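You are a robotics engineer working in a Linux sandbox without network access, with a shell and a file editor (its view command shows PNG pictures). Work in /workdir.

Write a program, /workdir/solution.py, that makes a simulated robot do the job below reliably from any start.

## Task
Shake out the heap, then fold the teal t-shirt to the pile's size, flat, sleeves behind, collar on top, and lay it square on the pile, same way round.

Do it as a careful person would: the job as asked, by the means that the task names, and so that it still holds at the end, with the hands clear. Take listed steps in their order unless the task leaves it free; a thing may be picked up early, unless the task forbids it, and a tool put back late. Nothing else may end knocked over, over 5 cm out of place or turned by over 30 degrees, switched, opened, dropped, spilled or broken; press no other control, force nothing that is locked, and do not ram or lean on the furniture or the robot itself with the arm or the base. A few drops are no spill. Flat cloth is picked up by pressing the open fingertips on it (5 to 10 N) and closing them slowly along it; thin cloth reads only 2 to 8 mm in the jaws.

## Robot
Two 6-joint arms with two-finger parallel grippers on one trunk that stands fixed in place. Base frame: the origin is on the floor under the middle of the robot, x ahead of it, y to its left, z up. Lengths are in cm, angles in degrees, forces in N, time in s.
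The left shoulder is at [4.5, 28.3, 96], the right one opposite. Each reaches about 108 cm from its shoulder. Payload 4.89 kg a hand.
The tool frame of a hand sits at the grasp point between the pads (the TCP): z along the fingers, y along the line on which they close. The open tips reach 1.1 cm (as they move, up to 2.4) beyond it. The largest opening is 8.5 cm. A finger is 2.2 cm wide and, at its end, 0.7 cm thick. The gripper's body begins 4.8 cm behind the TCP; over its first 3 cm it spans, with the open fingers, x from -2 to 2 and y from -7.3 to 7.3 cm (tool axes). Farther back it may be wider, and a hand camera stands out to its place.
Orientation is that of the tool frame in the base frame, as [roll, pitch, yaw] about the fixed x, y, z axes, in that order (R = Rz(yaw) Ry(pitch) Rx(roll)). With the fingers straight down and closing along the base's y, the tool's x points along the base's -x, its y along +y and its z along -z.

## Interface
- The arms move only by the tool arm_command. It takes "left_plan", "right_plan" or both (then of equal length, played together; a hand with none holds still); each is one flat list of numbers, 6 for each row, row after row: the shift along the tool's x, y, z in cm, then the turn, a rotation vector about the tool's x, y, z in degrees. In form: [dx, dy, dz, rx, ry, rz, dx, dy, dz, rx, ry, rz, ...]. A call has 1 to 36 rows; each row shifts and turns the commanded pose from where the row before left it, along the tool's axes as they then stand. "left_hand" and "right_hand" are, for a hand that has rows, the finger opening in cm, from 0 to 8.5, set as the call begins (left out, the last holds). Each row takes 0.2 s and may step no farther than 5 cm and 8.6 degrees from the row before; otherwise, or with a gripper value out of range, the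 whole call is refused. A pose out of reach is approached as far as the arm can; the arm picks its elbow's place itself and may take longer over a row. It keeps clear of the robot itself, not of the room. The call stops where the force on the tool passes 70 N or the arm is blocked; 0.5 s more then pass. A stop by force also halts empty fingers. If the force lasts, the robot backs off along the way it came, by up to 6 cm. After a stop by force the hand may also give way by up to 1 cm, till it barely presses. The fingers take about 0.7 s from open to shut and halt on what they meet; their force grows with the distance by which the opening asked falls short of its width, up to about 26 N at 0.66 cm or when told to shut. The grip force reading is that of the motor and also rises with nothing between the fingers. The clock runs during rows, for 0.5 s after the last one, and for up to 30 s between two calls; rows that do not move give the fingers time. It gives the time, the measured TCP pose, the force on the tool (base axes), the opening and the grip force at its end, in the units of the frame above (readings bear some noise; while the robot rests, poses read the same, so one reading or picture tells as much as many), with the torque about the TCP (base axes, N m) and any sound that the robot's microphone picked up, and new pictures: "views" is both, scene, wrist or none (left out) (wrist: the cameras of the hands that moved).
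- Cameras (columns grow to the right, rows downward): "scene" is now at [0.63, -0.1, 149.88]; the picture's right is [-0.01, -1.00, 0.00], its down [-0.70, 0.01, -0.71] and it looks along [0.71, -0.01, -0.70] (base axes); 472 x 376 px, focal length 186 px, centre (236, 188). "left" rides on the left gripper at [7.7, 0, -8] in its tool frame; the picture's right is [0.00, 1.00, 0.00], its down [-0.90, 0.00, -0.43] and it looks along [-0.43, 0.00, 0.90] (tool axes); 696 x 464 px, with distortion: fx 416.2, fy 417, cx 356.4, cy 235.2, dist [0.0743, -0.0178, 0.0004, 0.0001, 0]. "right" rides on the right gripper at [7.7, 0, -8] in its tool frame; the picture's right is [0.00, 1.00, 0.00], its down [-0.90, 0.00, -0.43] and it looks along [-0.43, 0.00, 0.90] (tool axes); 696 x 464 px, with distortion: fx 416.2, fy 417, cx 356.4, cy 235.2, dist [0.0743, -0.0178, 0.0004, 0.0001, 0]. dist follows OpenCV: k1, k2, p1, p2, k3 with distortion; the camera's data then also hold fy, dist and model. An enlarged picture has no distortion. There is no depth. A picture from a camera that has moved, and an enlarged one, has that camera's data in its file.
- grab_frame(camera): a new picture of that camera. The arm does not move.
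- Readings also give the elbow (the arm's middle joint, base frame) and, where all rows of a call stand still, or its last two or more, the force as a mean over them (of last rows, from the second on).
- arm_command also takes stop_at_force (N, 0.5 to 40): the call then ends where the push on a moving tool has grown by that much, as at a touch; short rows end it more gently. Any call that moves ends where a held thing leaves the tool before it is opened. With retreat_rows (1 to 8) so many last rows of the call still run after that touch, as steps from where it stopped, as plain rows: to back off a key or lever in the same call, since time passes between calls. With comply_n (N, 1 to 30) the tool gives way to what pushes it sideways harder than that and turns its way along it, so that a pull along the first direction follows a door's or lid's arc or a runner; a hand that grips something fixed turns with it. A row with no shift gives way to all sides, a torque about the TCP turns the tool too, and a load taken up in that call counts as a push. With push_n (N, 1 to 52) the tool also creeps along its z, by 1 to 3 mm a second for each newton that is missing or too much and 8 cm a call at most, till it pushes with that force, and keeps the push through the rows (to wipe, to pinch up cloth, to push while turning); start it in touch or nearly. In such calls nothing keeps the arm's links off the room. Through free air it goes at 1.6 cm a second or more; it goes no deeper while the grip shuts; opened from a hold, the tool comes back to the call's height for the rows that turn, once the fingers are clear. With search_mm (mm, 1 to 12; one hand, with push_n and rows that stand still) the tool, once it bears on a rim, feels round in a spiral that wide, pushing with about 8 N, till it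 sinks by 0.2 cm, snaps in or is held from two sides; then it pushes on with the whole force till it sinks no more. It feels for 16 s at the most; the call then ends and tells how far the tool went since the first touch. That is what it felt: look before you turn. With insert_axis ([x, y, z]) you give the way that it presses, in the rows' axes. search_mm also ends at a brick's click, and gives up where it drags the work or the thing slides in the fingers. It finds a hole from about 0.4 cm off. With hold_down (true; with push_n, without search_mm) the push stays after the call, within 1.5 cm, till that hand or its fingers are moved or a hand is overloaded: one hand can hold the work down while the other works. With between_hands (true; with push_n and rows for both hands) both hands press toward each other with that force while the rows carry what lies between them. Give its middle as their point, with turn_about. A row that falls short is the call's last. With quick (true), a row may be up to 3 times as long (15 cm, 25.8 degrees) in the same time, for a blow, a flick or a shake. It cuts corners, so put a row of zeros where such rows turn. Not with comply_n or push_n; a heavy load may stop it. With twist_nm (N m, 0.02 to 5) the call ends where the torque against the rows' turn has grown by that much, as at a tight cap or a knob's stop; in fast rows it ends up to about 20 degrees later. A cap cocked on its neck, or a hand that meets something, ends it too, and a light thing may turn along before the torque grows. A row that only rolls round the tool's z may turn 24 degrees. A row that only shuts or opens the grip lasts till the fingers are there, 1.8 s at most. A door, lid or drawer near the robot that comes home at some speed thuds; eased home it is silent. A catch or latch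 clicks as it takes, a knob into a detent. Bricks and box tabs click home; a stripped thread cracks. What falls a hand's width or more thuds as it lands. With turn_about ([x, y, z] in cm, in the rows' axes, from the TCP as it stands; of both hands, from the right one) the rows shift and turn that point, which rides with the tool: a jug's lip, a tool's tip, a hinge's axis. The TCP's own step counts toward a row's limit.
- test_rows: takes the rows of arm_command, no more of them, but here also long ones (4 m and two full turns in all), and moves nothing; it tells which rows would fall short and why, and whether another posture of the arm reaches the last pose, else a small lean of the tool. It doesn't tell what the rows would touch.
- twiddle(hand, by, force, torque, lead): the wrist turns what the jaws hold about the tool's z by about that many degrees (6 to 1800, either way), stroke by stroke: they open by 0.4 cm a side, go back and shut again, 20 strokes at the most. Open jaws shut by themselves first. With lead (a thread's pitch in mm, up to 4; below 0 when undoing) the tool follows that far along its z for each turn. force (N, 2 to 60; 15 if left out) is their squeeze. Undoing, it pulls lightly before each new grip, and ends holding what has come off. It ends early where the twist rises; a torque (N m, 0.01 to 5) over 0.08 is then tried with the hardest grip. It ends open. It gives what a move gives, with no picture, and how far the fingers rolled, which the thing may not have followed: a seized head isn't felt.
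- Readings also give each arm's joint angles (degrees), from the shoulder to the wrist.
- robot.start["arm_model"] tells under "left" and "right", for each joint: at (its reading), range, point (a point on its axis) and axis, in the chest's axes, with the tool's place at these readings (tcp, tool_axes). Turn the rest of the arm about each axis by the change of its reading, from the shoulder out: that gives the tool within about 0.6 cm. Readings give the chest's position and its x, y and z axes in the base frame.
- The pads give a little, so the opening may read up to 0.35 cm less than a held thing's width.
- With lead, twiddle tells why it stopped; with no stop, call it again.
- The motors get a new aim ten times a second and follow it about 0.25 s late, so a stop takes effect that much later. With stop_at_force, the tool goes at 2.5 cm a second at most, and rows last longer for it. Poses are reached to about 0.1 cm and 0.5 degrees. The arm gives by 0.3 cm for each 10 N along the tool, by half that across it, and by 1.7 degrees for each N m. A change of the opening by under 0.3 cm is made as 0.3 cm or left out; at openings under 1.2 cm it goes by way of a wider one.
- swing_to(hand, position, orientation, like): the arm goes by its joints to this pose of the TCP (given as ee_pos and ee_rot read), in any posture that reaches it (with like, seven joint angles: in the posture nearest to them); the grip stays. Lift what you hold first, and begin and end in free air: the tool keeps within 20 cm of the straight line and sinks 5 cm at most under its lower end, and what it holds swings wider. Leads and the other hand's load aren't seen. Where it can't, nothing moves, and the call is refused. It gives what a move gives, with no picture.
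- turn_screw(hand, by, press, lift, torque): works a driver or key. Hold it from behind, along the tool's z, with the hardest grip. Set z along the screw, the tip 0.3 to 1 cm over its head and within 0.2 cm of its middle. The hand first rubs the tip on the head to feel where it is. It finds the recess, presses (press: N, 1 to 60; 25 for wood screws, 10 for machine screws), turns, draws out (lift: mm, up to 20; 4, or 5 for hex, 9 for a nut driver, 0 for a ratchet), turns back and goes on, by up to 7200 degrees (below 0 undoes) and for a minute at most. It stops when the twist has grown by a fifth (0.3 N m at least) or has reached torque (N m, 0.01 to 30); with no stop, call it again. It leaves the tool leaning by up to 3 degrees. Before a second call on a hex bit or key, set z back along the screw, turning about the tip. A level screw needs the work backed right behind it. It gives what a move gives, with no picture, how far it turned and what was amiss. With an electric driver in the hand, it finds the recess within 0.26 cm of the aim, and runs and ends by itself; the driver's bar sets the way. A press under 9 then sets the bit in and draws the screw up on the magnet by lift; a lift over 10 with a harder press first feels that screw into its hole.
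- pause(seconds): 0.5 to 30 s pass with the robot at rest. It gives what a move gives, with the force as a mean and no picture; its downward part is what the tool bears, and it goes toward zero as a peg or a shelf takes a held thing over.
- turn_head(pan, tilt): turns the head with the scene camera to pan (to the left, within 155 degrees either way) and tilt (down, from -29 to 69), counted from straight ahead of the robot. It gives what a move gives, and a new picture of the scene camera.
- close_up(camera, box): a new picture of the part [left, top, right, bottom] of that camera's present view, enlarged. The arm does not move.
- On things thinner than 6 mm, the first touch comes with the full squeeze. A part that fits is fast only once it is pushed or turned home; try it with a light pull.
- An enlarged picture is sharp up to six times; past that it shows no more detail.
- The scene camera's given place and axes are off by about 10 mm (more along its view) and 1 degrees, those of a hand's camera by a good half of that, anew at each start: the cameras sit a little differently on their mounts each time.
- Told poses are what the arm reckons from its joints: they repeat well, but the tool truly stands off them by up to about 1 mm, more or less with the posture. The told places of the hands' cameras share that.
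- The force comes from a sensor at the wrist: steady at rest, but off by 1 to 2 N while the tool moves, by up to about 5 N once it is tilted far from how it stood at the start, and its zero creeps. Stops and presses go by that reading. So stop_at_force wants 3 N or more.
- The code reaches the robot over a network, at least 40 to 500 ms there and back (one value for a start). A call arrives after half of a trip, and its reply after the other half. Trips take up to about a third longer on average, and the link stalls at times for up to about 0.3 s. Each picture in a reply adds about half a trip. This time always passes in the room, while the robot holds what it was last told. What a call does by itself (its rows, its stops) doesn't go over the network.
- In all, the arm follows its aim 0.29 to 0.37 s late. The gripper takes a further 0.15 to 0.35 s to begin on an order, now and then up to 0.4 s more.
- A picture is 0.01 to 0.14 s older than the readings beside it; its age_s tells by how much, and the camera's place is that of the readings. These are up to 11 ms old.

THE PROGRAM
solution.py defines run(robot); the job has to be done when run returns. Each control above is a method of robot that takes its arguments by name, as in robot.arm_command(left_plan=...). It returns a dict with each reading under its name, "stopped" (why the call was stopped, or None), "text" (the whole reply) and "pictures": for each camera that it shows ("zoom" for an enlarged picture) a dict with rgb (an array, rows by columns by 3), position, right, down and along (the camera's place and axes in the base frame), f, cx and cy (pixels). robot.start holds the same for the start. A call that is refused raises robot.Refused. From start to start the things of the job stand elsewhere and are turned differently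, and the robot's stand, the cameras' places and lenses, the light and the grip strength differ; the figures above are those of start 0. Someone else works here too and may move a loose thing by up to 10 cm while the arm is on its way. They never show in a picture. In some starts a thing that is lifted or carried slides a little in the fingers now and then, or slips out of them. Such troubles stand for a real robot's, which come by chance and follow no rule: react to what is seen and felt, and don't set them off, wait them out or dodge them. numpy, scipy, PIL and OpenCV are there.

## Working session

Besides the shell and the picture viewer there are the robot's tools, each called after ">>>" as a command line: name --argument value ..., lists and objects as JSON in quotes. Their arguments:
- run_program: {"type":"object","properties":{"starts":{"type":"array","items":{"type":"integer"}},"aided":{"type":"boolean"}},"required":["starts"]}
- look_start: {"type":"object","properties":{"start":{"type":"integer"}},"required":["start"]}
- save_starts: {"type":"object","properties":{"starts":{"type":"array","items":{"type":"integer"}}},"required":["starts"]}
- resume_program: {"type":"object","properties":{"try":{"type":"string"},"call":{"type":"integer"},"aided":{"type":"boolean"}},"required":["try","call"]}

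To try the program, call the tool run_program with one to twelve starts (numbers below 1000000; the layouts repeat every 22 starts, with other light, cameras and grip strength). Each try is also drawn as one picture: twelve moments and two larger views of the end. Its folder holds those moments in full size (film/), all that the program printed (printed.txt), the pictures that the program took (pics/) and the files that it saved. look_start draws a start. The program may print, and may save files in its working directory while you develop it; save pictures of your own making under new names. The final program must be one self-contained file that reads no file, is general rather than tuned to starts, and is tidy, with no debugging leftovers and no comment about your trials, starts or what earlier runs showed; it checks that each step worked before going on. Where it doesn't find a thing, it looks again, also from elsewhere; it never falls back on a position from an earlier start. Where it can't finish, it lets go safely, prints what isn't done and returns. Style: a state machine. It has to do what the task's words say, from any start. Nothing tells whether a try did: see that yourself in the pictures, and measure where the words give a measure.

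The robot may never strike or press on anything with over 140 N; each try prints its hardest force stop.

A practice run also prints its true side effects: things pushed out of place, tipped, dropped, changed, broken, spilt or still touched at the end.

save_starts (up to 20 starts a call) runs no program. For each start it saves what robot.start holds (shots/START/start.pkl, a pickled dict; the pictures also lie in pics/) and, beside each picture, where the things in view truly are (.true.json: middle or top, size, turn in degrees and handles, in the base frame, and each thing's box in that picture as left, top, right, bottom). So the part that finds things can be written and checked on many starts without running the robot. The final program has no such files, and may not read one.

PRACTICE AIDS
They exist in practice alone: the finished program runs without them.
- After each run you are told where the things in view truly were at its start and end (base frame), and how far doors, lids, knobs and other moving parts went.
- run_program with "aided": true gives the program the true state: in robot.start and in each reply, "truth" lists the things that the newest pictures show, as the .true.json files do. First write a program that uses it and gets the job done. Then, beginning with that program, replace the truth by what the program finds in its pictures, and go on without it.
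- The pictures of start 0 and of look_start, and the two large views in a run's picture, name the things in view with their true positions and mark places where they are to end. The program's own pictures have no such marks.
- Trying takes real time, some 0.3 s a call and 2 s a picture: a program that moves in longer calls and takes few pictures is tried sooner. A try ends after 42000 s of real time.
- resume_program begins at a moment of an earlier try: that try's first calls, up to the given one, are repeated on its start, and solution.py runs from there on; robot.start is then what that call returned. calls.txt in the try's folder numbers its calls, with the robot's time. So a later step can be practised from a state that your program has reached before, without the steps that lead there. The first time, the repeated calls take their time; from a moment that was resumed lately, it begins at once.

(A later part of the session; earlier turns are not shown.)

View /workdir/pics/m1.png

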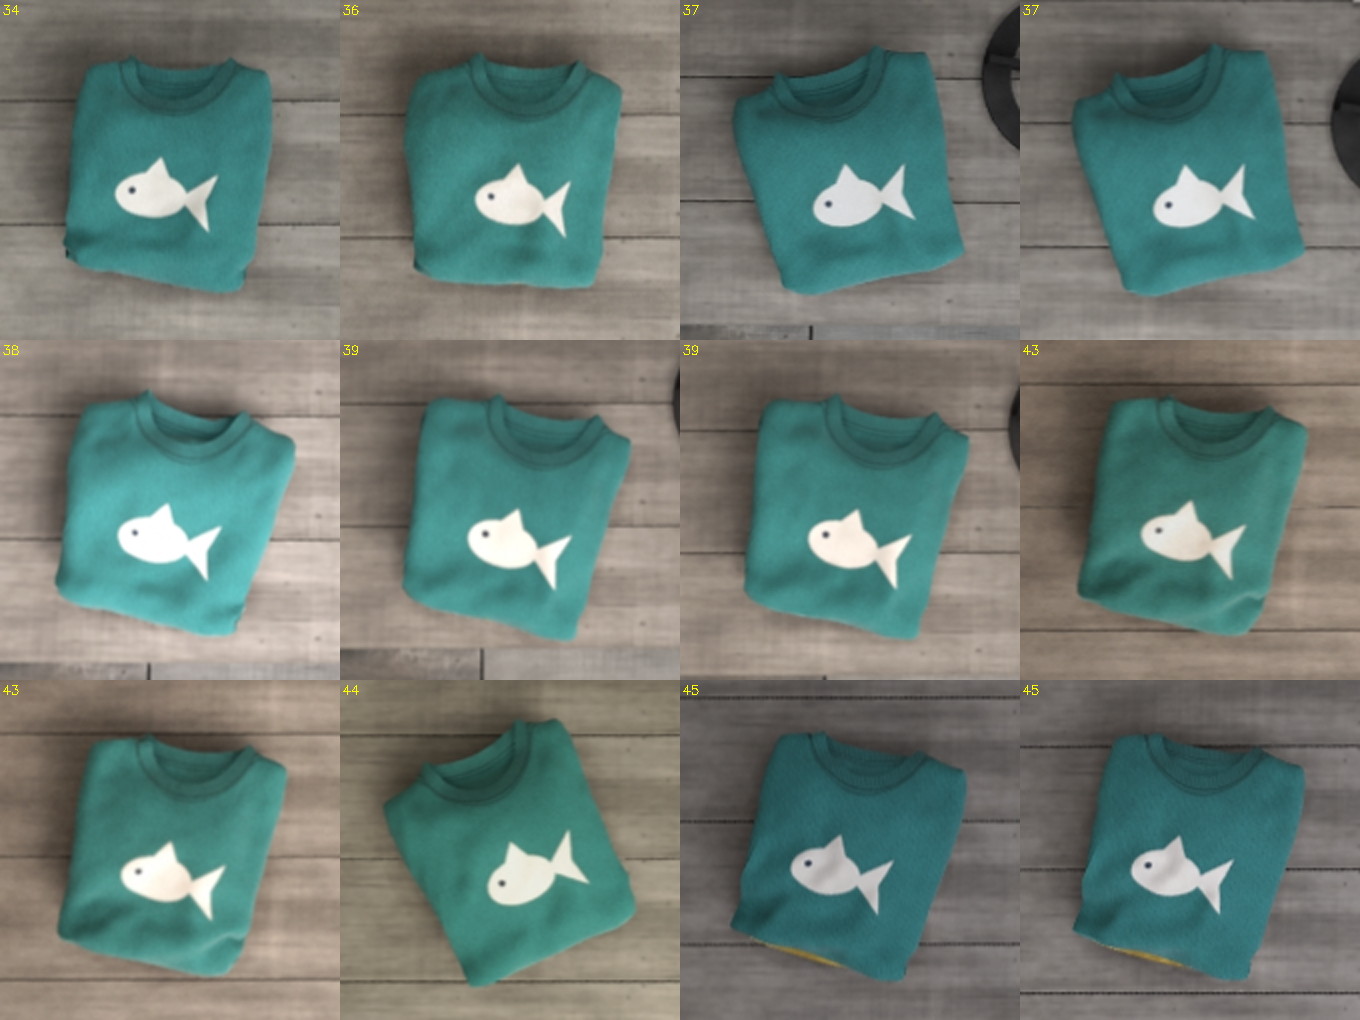

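View /workdir/pics/m.png

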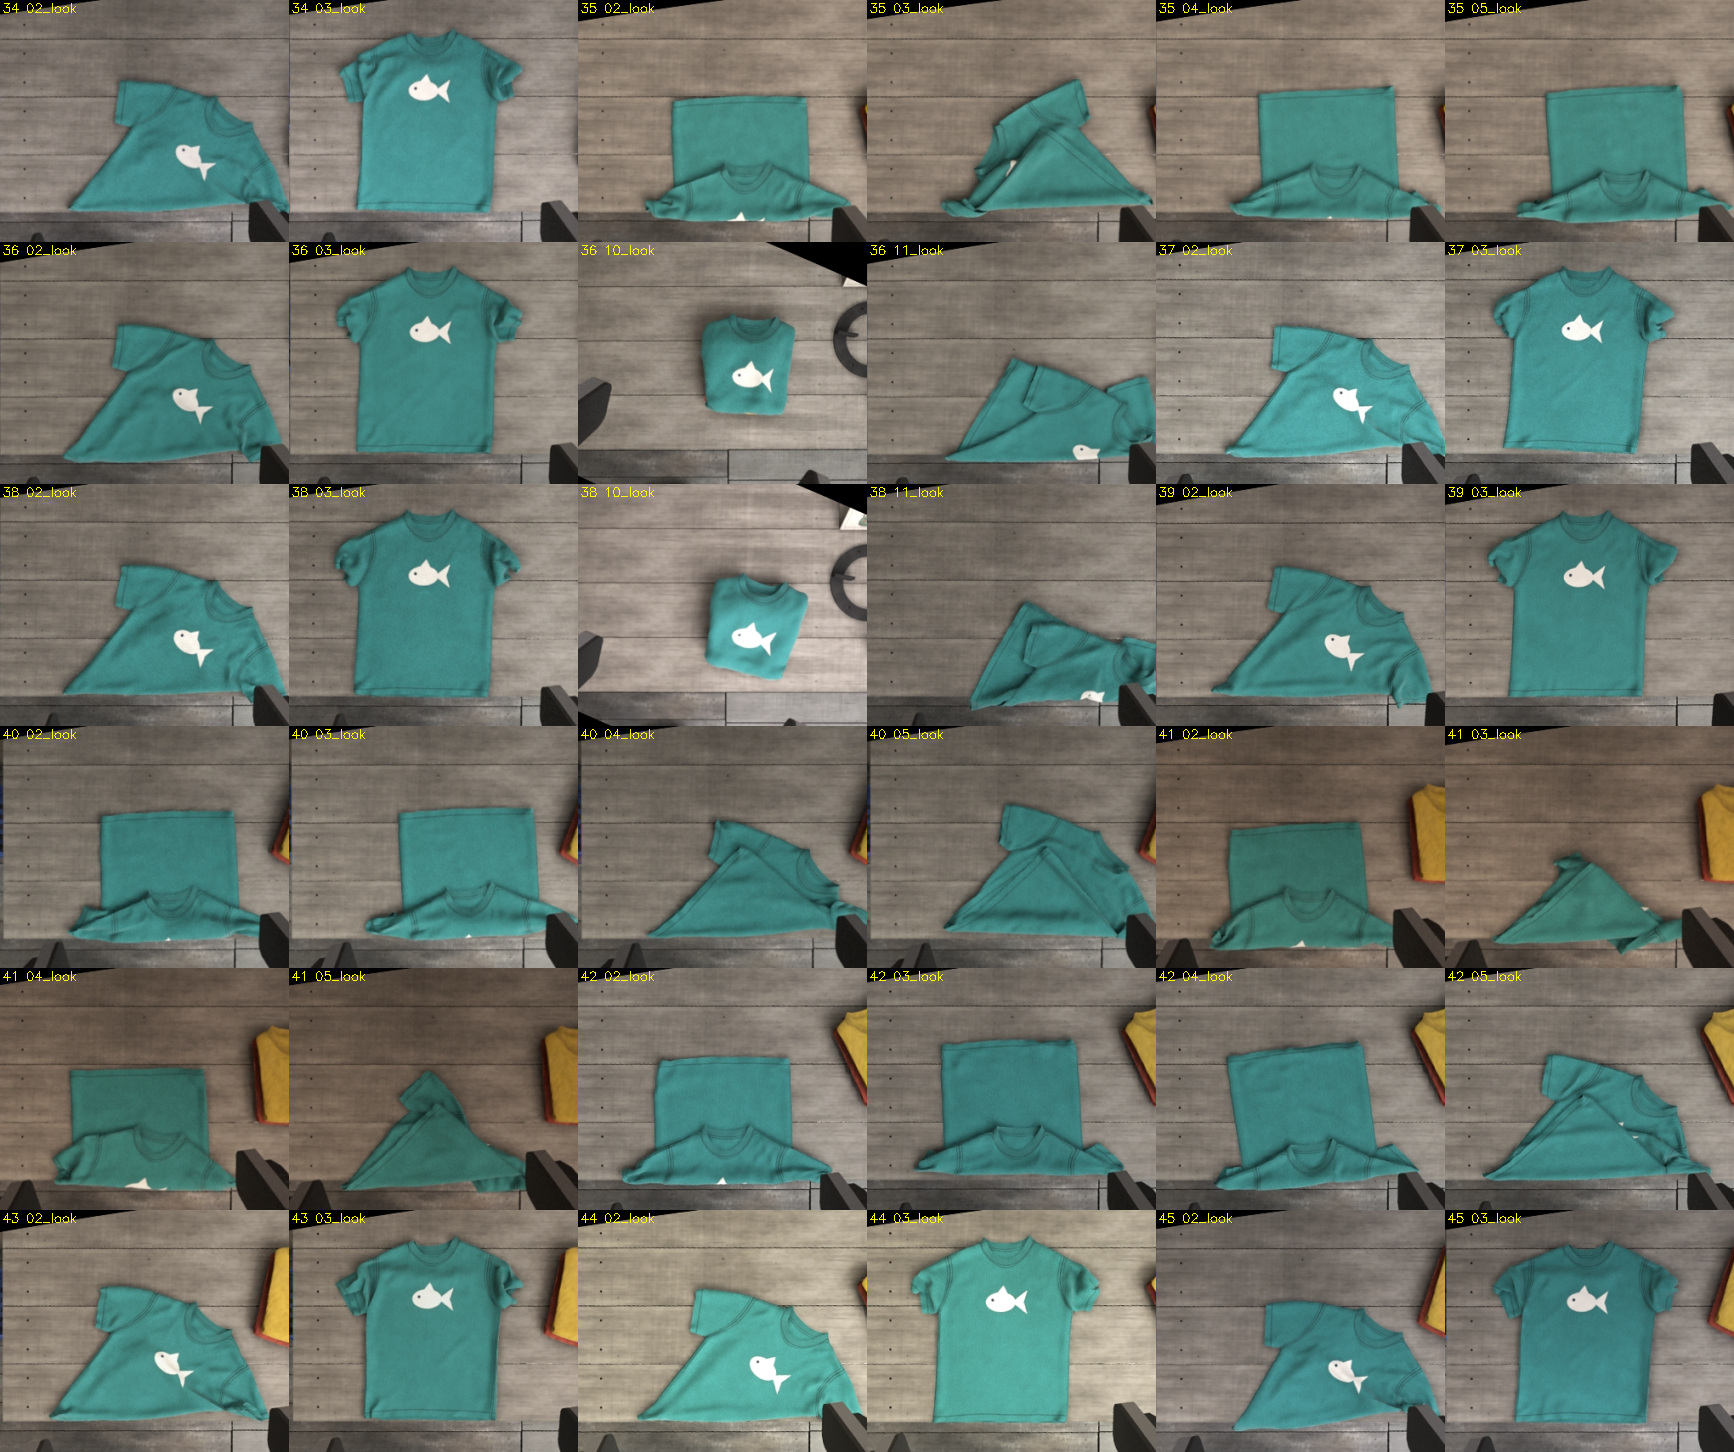

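```bash
cd /workdir; wc -l dev/main.py; sed -n 1,420p dev/main.py
```

```text
968 dev/main.py
"""Shake out a heaped t-shirt, fold it to the size of a pile and lay it on the pile.

Lengths are in cm and angles in degrees, in the base frame. A hand's pose is
[x, y, z, yaw, lean_x, lean_y]: the place of its shut fingertips, its turn about the
vertical, and how far the fingers point away from straight down.
"""
import itertools
from contextlib import suppress

import cv2
import numpy as np
from scipy.ndimage import gaussian_filter1d, map_coordinates, maximum_filter1d
from scipy.optimize import least_squares
from scipy.spatial.transform import Rotation

HANDS = ("left", "right")
SIDE = {"left": 1, "right": -1}
OTHER = {"left": "right", "right": "left"}

# The arm's build: first axis, offsets of the wrist, and upper arm plus forearm.
ARM_ROOT = {"left": np.array([6.0, 42.0, 96.0]), "right": np.array([6.0, -42.0, 96.0])}
WRIST_ASIDE, WRIST_LINK, TOOL_LENGTH, ARM_LENGTH = 13.35, 10.0, 24.2, 81.6
TIP = 2.4

BITE = 3.0          # opening with which cloth is pinched
INSET = 2.0         # a pinch's distance from the cloth's edge
PRESS = 7           # N on the fingertips while they close
SHOULDER = 14.5     # how far from its middle the shirt is held to lay it flat

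# The last fold: a wide bite makes a ridge that carries every layer, and hands that roll
# inward keep the sides from flaring. The left hand leans more, to reach across to the pile.
WIDE_BITE = 7.5
LEAN = {"left": 24, "right": 10}
ROLL = 24
SPLAY = 3.3         # how far the collar's end hangs ahead of the hands
MOST_TILT = 50

TOLERANCE = 2.3     # by how much the folded shirt may differ from the pile
MOST_SHAKES, MOST_LAYS, MOST_FOLDS, MOST_TROUBLES = 12, 3, 3, 12

# Half the outline of a small t-shirt from neck to hem: (toward the collar, sideways).
PATTERN = np.array([(-1.1, 0), (-0.8, 3), (0, 5.2), (-1.5, 6.8), (-4.8, 13.2), (-11.2, 24.8),
                    (-19.2, 19.6), (-18.2, 15.9), (-43.5, 15.3), (-43.5, 0)])
CUFF_TOP, CUFF_LOW, ARMPIT, HEM_CORNER = PATTERN[5:9]


class Trouble(Exception):
    """A step did not work."""


# ---------------------------------------------------------------- geometry

def unit(v):
    return np.asarray(v, float) / (np.linalg.norm(v) + 1e-9)


def heading(v):
    return float(np.degrees(np.arctan2(v[1], v[0])))


def direction(angle):
    return np.array([np.cos(np.radians(angle)), np.sin(np.radians(angle))])


def wrap(angle):
    return (angle + 180) % 360 - 180


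class Frame:
    """A place and a heading on the table; its first axis points to a garment's collar."""

    def __init__(self, origin, angle):
        self.origin, self.angle = np.asarray(origin, float), wrap(angle)
        self.ahead, self.aside = direction(angle), direction(angle + 90)

    def world(self, points):
        return self.origin + np.asarray(points) @ [self.ahead, self.aside]

    def local(self, points):
        return (np.asarray(points) - self.origin) @ np.transpose([self.ahead, self.aside])


def pose(xy, z, yaw=0.0, lean=(0, 0)):
    return np.array([xy[0], xy[1], z, yaw, lean[0], lean[1]], float)


def raised(q, dz):
    return q + [0, 0, dz, 0, 0, 0]


def tool_frame(q):
    """The TCP and the tool's axes at a pose."""
    c, s = direction(q[3])
    lean = Rotation.from_rotvec([q[5], -q[4], 0], degrees=True).as_matrix()
    axes = lean @ [[-c, -s, 0], [-s, c, 0], [0, 0, -1]]
    return q[:3] - TIP * axes[:, 2], axes


def pose_of(tip, axes, yaw):
    """The pose with these fingertips and tool axes, its yaw counted near the one given."""
    lean = unit(axes[:2, 2]) * np.degrees(np.arccos(np.clip(-axes[2, 2], -1, 1)))
    upright = Rotation.from_rotvec([-lean[1], lean[0], 0], degrees=True).apply(axes[:, 0])
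    return np.array([*tip, yaw + wrap(heading(-upright) - yaw), *lean])


def arm_heading(hand, point):
    d = point[:2] - ARM_ROOT[hand][:2]
    return heading(d) + SIDE[hand] * np.degrees(np.arcsin(WRIST_ASIDE / np.linalg.norm(d)))


def spare_reach(hand, q):
    tcp, axes = tool_frame(q)
    wrist = tcp - TOOL_LENGTH * axes[:, 2]
    out = direction(arm_heading(hand, wrist))
    joint = wrist - WRIST_LINK * unit(np.cross(axes[:, 2], [-out[1], out[0], 0])) - ARM_ROOT[hand]
    return ARM_LENGTH - np.hypot(joint[:2] @ out, joint[2])


def within_reach(hand, q, outward=None):
    """The pose, leant outward as far as the arm needs to get there."""
    q = q.copy()
    for _ in range(75):
        if spare_reach(hand, q) > 0.6:
            return q
        q[4:] += direction(arm_heading(hand, q)) if outward is None else outward
    raise Trouble(f"the {hand} hand cannot reach {q[:3].round()}")


def ridge_pose(hand, frame, spot, z, roll=0, tilt=0):
    """A pose that closes along a garment, rolled toward its middle and tilted toward its collar."""
    side = SIDE[hand]
    turn = Rotation.from_euler("yxz", [-tilt, -side * (LEAN[hand] + roll), frame.angle], degrees=True)
    axes = turn.as_matrix() @ tool_frame(pose((0, 0), 0, -90 * side))[1]
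    return pose_of([*frame.world(spot), z], axes, frame.angle - 90 * side)


def pinch_pose(hand, xy, z, closing, other=None):
    """A pose with both fingertips level that closes about along the heading `closing`.

    Where the other hand works close by, at `other`, camera and wrist keep away from it.
    """
    arm, options = arm_heading(hand, xy), []
    gap = np.inf if other is None else np.linalg.norm(other - xy)
    for off, half_turn in itertools.product(range(-80, 91, 10), (-90, 90)):
        twist = wrap(closing + off + half_turn - arm)
        ahead = direction(arm + twist)
        for lean in sorted(range(-38, 25, 2), key=abs) if abs(twist) < 140 else ():
            q = pose(xy, z, arm + twist, ahead * lean)
            if gap < 20 and (lean < 0 or q[4:] @ unit(other - xy) < np.interp(gap, (9, 14), (19, 9))):
                continue
            if spare_reach(hand, q) > 0.8:
                options.append((abs(off) + 1.5 * abs(lean) + 0.02 * abs(twist), q))
                break
    if not options:
        raise Trouble(f"the {hand} hand cannot pinch at {xy.round()}")
    return min(options, key=lambda option: option[0])[1]


# ---------------------------------------------------------------- arms

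class Arms:
    """Moves the hands through poses and keeps their latest readings."""

    def __init__(self, robot):
        self.robot, self.last = robot, dict(robot.start)
        self.yaw, self.unloaded = dict.fromkeys(HANDS, 0.0), {}

    def call(self, name, **arguments):
        try:
            reply = getattr(self.robot, name)(**arguments)
        except self.robot.Refused as refusal:
            raise Trouble(f"{name} was refused: {refusal}") from refusal
        self.last.update(reply)
        return reply

    def tool(self, hand):
        axes = Rotation.from_euler("xyz", self.last[hand + "_ee_rot"], degrees=True).as_matrix()
        return np.array(self.last[hand + "_ee_pos"], float), axes

    def at(self, hand):
        tcp, axes = self.tool(hand)
        q = pose_of(tcp + TIP * axes[:, 2], axes, self.yaw[hand])
        self.yaw[hand] = q[3]
        return q

    def holds(self, hand):
        return 0.06 < self.last[hand + "_width"] < 2.5

    def play(self, paths, opening=None, **options):
        """Runs one row for each pose of the paths, and checks that the hands got there."""
        length = len(next(iter(paths.values())))
        for first in range(0, length, 36):
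            arguments = dict(options)
            for hand, path in paths.items():
                frames = [self.tool(hand)] + [tool_frame(q) for q in path[first:first + 36]]
                rows = [[*(a.T @ (q - p)), *Rotation.from_matrix(a.T @ b).as_rotvec(degrees=True)]
                        for (p, a), (q, b) in zip(frames, frames[1:])]
                arguments[hand + "_plan"] = np.round(rows, 4).ravel().tolist()
                if opening is not None:
                    arguments[hand + "_hand"] = opening
            stopped = self.call("arm_command", **arguments).get("stopped")
            miss = 0
            for hand, path in paths.items():
                gaps = [np.linalg.norm(self.tool(hand)[0] - tool_frame(q)[0])
                        + np.linalg.norm(self.tool(hand)[1] - tool_frame(q)[1])
                        for q in path[first:first + 36]]
                self.yaw[hand] = path[first + int(np.argmin(gaps))][3]
                miss = max(miss, gaps[-1])
            if stopped or miss > 2:
                raise Trouble(stopped or "a hand fell short of its aim")

    def move(self, ways, step=4.6, quick=False, rest=0, opening=None):
        """Takes each hand through its list of poses, the hands keeping pace with each other."""
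        step, turn = (2 * step, 23) if quick else (step, 8.2)
        paths = {hand: [self.at(hand)] for hand in ways}
        ways = {hand: paths[hand] + list(way) for hand, way in ways.items()}
        for leg in range(1, len(next(iter(ways.values())))):
            count = 1
            while True:
                part = {hand: [within_reach(hand, q) for q in
                               np.linspace(way[leg - 1], way[leg], count + 1)[1:]]
                        for hand, way in ways.items()}
                worst = 0
                for hand in ways:
                    frames = [tool_frame(q) for q in paths[hand][-1:] + part[hand]]
                    for (p, a), (q, b) in zip(frames, frames[1:]):
                        angle = np.degrees(Rotation.from_matrix(a.T @ b).magnitude())
                        worst = max(worst, np.linalg.norm(q - p) / step, angle / turn)
                if worst <= 1 or count > 100:
                    break
                count = max(count + 1, int(count * worst))
            for hand in ways:
                paths[hand] += part[hand] + part[hand][-1:] * quick
        self.play({hand: path[1:] + path[-1:] * rest for hand, path in paths.items()},
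                  opening, quick=quick)

    def stay(self, hands, rows=1, opening=None, **options):
        for hand in hands:
            options[hand + "_plan"] = [0] * 6 * rows
            if opening is not None:
                options[hand + "_hand"] = opening
        self.call("arm_command", **options)

    def check_hold(self, hands):
        for hand in hands:
            if not self.holds(hand):
                raise Trouble(f"the {hand} hand does not hold the cloth")

    def carry(self, ways, **options):
        self.move(ways, **options)
        self.check_hold(ways)

    def feel(self, hand, depth):
        """Goes down till the fingertips touch something, and returns their height."""
        plan = {hand + "_plan": [0, 0, 1, 0, 0, 0] * depth}
        if not self.call("arm_command", stop_at_force=4, **plan).get("stopped"):
            raise Trouble(f"the {hand} hand felt nothing below it")
        return self.at(hand)[2]

    def press(self, hands, force):
        """Feels its way down till the fingertips bear on what lies below them."""
        for _ in range(5):
            self.stay(hands, 2, push_n=force)
            hands = [hand for hand in hands if self.last[hand + "_ft_force"][2] < self.unloaded[hand] + 1]
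            if not hands:
                return

    def pinch(self, poses, thickness=0.3, hover=16, bite=BITE):
        """Comes down on the cloth from above, presses on it and closes the fingers."""
        apart = 8 * (len(poses) - 1)
        self.move({hand: [q + [-apart / 2, apart * SIDE[hand], hover + 8, 0, 0, 0], raised(q, hover)]
                   for hand, q in poses.items()}, quick=True, opening=bite)
        self.unloaded = {hand: self.last[hand + "_ft_force"][2] for hand in poses}
        sunk = thickness - (bite / 8.5) ** 2
        self.move({hand: [raised(q, sunk + 3), raised(q, sunk + 0.5)] for hand, q in poses.items()})
        empty = list(poses)
        for again in range(3):
            if again:
                self.stay(empty, opening=bite + 0.5 * again)
                self.move({hand: [raised(poses[hand], sunk + dz) for dz in (2, 0.5)] for hand in empty})
            self.press(empty, PRESS + again)
            self.stay(empty, 1, opening=0, push_n=PRESS + again)
            empty = [hand for hand in poses if not self.holds(hand)]
            if not empty:
                break
        self.check_hold(poses)

    def shake(self, hands, depth):
        self.play({hand: [raised(self.at(hand), dz) for dz in (-depth, -depth, 0, 0) * 2]
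                   for hand in hands}, quick=True)
        self.check_hold(hands)

    def release(self, hands, opening=BITE + 0.5, step=4.6):
        self.stay(hands, opening=opening)
        self.move({hand: [self.at(hand) - np.r_[back * self.tool(hand)[1][:, 2], 0, 0, 0] for back in (4, 12)]
                   for hand in hands}, step)


# ---------------------------------------------------------------- cameras

def camera_axes(view):
    return np.array([view["right"], view["down"], view["along"]])


def lens(view):
    matrix = [[view["f"], 0, view["cx"]], [0, view.get("fy", view["f"]), view["cy"]], [0, 0, 1]]
    distortion = view.get("dist")
    return np.array(matrix, float), np.zeros(5) if distortion is None else np.array(distortion, float)


def sight_lines(view, pixels):
    """Directions through these pixels, in the camera's axes."""
    flat = cv2.undistortPoints(np.asarray(pixels, float).reshape(-1, 1, 2) + 0.5, *lens(view))
    return np.c_[flat[:, 0], np.ones(len(flat))]


def remounted(view, mount):
    """The view with its camera turned by mount[:3] and shifted by mount[3:] in its own axes."""
    right, down, along = Rotation.from_rotvec(mount[:3], degrees=True).as_matrix() @ camera_axes(view)
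    position = view["position"] + mount[3:] @ camera_axes(view)
    return dict(view, right=right, down=down, along=along, position=position)


def calibrate(views):
    """Finds how the hand cameras sit on their mounts, from spots that several views share.

    Takes (hand, view) pairs; returns each hand's correction and the spots' places.
    """
    sift, spots = cv2.SIFT_create(2500, contrastThreshold=0.01), []
    for _, view in views:
        grey = cv2.GaussianBlur(cv2.cvtColor(view["rgb"], cv2.COLOR_RGB2GRAY), (0, 0), 0.8)
        keys, looks = sift.detectAndCompute(cv2.createCLAHE(2, (6, 6)).apply(grey), None)
        spots.append((sight_lines(view, [key.pt for key in keys]), looks))

    def meet(mounts, i, j, a, b):
        """How far two bundles of sight lines miss each other (px), where, and how far away."""
        one, two = (remounted(views[k][1], mounts.reshape(2, 6)[HANDS.index(views[k][0])])
                    for k in (i, j))
        a, b, base = a @ camera_axes(one), b @ camera_axes(two), two["position"] - one["position"]
        normal = np.cross(a, b)
        size = np.linalg.norm(normal, axis=1) + 1e-9
        depth = (np.cross(base, b) * normal).sum(1) / size ** 2
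        miss = normal @ base / size / np.maximum(depth, 20) * one["f"]
        return miss, one["position"] + a * depth[:, None], depth

    mounts, pairs = np.zeros(12), []
    for i, j in itertools.combinations(range(len(views)), 2):
        matches = [m for m, n in cv2.BFMatcher().knnMatch(spots[i][1], spots[j][1], k=2)
                   if m.distance < 0.75 * n.distance]
        a = spots[i][0][[m.queryIdx for m in matches]]
        b = spots[j][0][[m.trainIdx for m in matches]]
        miss, _, depth = meet(mounts, i, j, a, b)
        good = (abs(miss) < 25) & (depth > 20) & (depth < 200)
        pairs.append((i, j, a[good], b[good]))
    for scale in (5, 1.5, 0.6):
        mounts = least_squares(lambda m: np.concatenate([meet(m, *p)[0] for p in pairs] + [m / 2]),
                               mounts, loss="cauchy", f_scale=scale).x
    places = [place[abs(miss) < 1] for miss, place, _ in (meet(mounts, *p) for p in pairs)]
    return dict(zip(HANDS, mounts.reshape(2, 6))), np.vstack(places)


class Plan:
    """A picture redrawn as seen from straight above, true to scale at the height z."""

    SCALE, SIZE = 5, np.array([84, 112])

    def __init__(self, view, z):
        self.corner = np.array([88, view["position"][1]]) + self.SIZE / 2
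        xy = self.place(np.moveaxis(np.indices(self.SIZE * self.SCALE), 0, -1))
        seen = (np.dstack([xy, np.full(xy.shape[:2], z)]) - view["position"]) @ camera_axes(view).T
        x, y = np.moveaxis(seen[..., :2] / np.maximum(seen[..., 2:], 1), -1, 0)
        matrix, (k1, k2, p1, p2, k3) = lens(view)
        r = np.minimum(x * x + y * y, 2)
        gain = 1 + k1 * r + k2 * r ** 2 + k3 * r ** 3
        u = matrix[0, 2] + matrix[0, 0] * (x * gain + 2 * p1 * x * y + p2 * (r + 2 * x * x))
        v = matrix[1, 2] + matrix[1, 1] * (y * gain + 2 * p2 * x * y + p1 * (r + 2 * y * y))
        self.rgb = cv2.remap(view["rgb"], np.float32(u - 0.5), np.float32(v - 0.5), cv2.INTER_LINEAR)

    def place(self, cells):
        return self.corner - (np.asarray(cells) + 0.5) / self.SCALE

    def cell(self, points):
        return (self.corner - points) * self.SCALE - 0.5


def teal(rgb):
    r, g, b = np.moveaxis(cv2.GaussianBlur(rgb, (0, 0), 0.8).astype(np.float32), -1, 0)
    return (g - r > 0.22 * g + 3) & (b - r > 0.12 * g) & (b < 1.15 * g) & (b > 0.62 * g)


def tints(rgb):
    """Hue and strength of the colours, leaving out the dark and the teal."""
    hsv = cv2.cvtColor(cv2.GaussianBlur(rgb, (0, 0), 0.8), cv2.COLOR_RGB2HSV).astype(int)
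    return 2 * hsv[..., 0], hsv[..., 1] * (hsv[..., 2] > 45) * ~teal(rgb)


def blobs(mask):
    """The outlines of a mask's patches, the largest first."""
    clean = cv2.morphologyEx(mask.astype(np.uint8), cv2.MORPH_OPEN, np.ones((3, 3), np.uint8))
    found = cv2.findContours(clean, cv2.RETR_EXTERNAL, cv2.CHAIN_APPROX_NONE)[0]
    return sorted(found, key=cv2.contourArea, reverse=True)


def resampled(line, step):
    run = np.r_[0, np.cumsum(np.linalg.norm(np.diff(line, axis=0), axis=1))]
    return np.stack([np.interp(np.arange(0, run[-1], step), run, c) for c in line.T], 1)


# ---------------------------------------------------------------- garments

def pattern_rim():
    """Points round the whole pattern, and the outward direction at each."""
    points = resampled(np.vstack([PATTERN, PATTERN[-2::-1] * [1, -1]]), 0.8)
    along = np.roll(points, -1, 0) - np.roll(points, 1, 0)
    return points, along[:, ::-1] * [1, -1] / np.linalg.norm(along, axis=1, keepdims=True)


RIM, RIM_OUT = pattern_rim()
WHOLE = np.ones(len(RIM), bool)
TRUNK = RIM[:, 0] < -22
```

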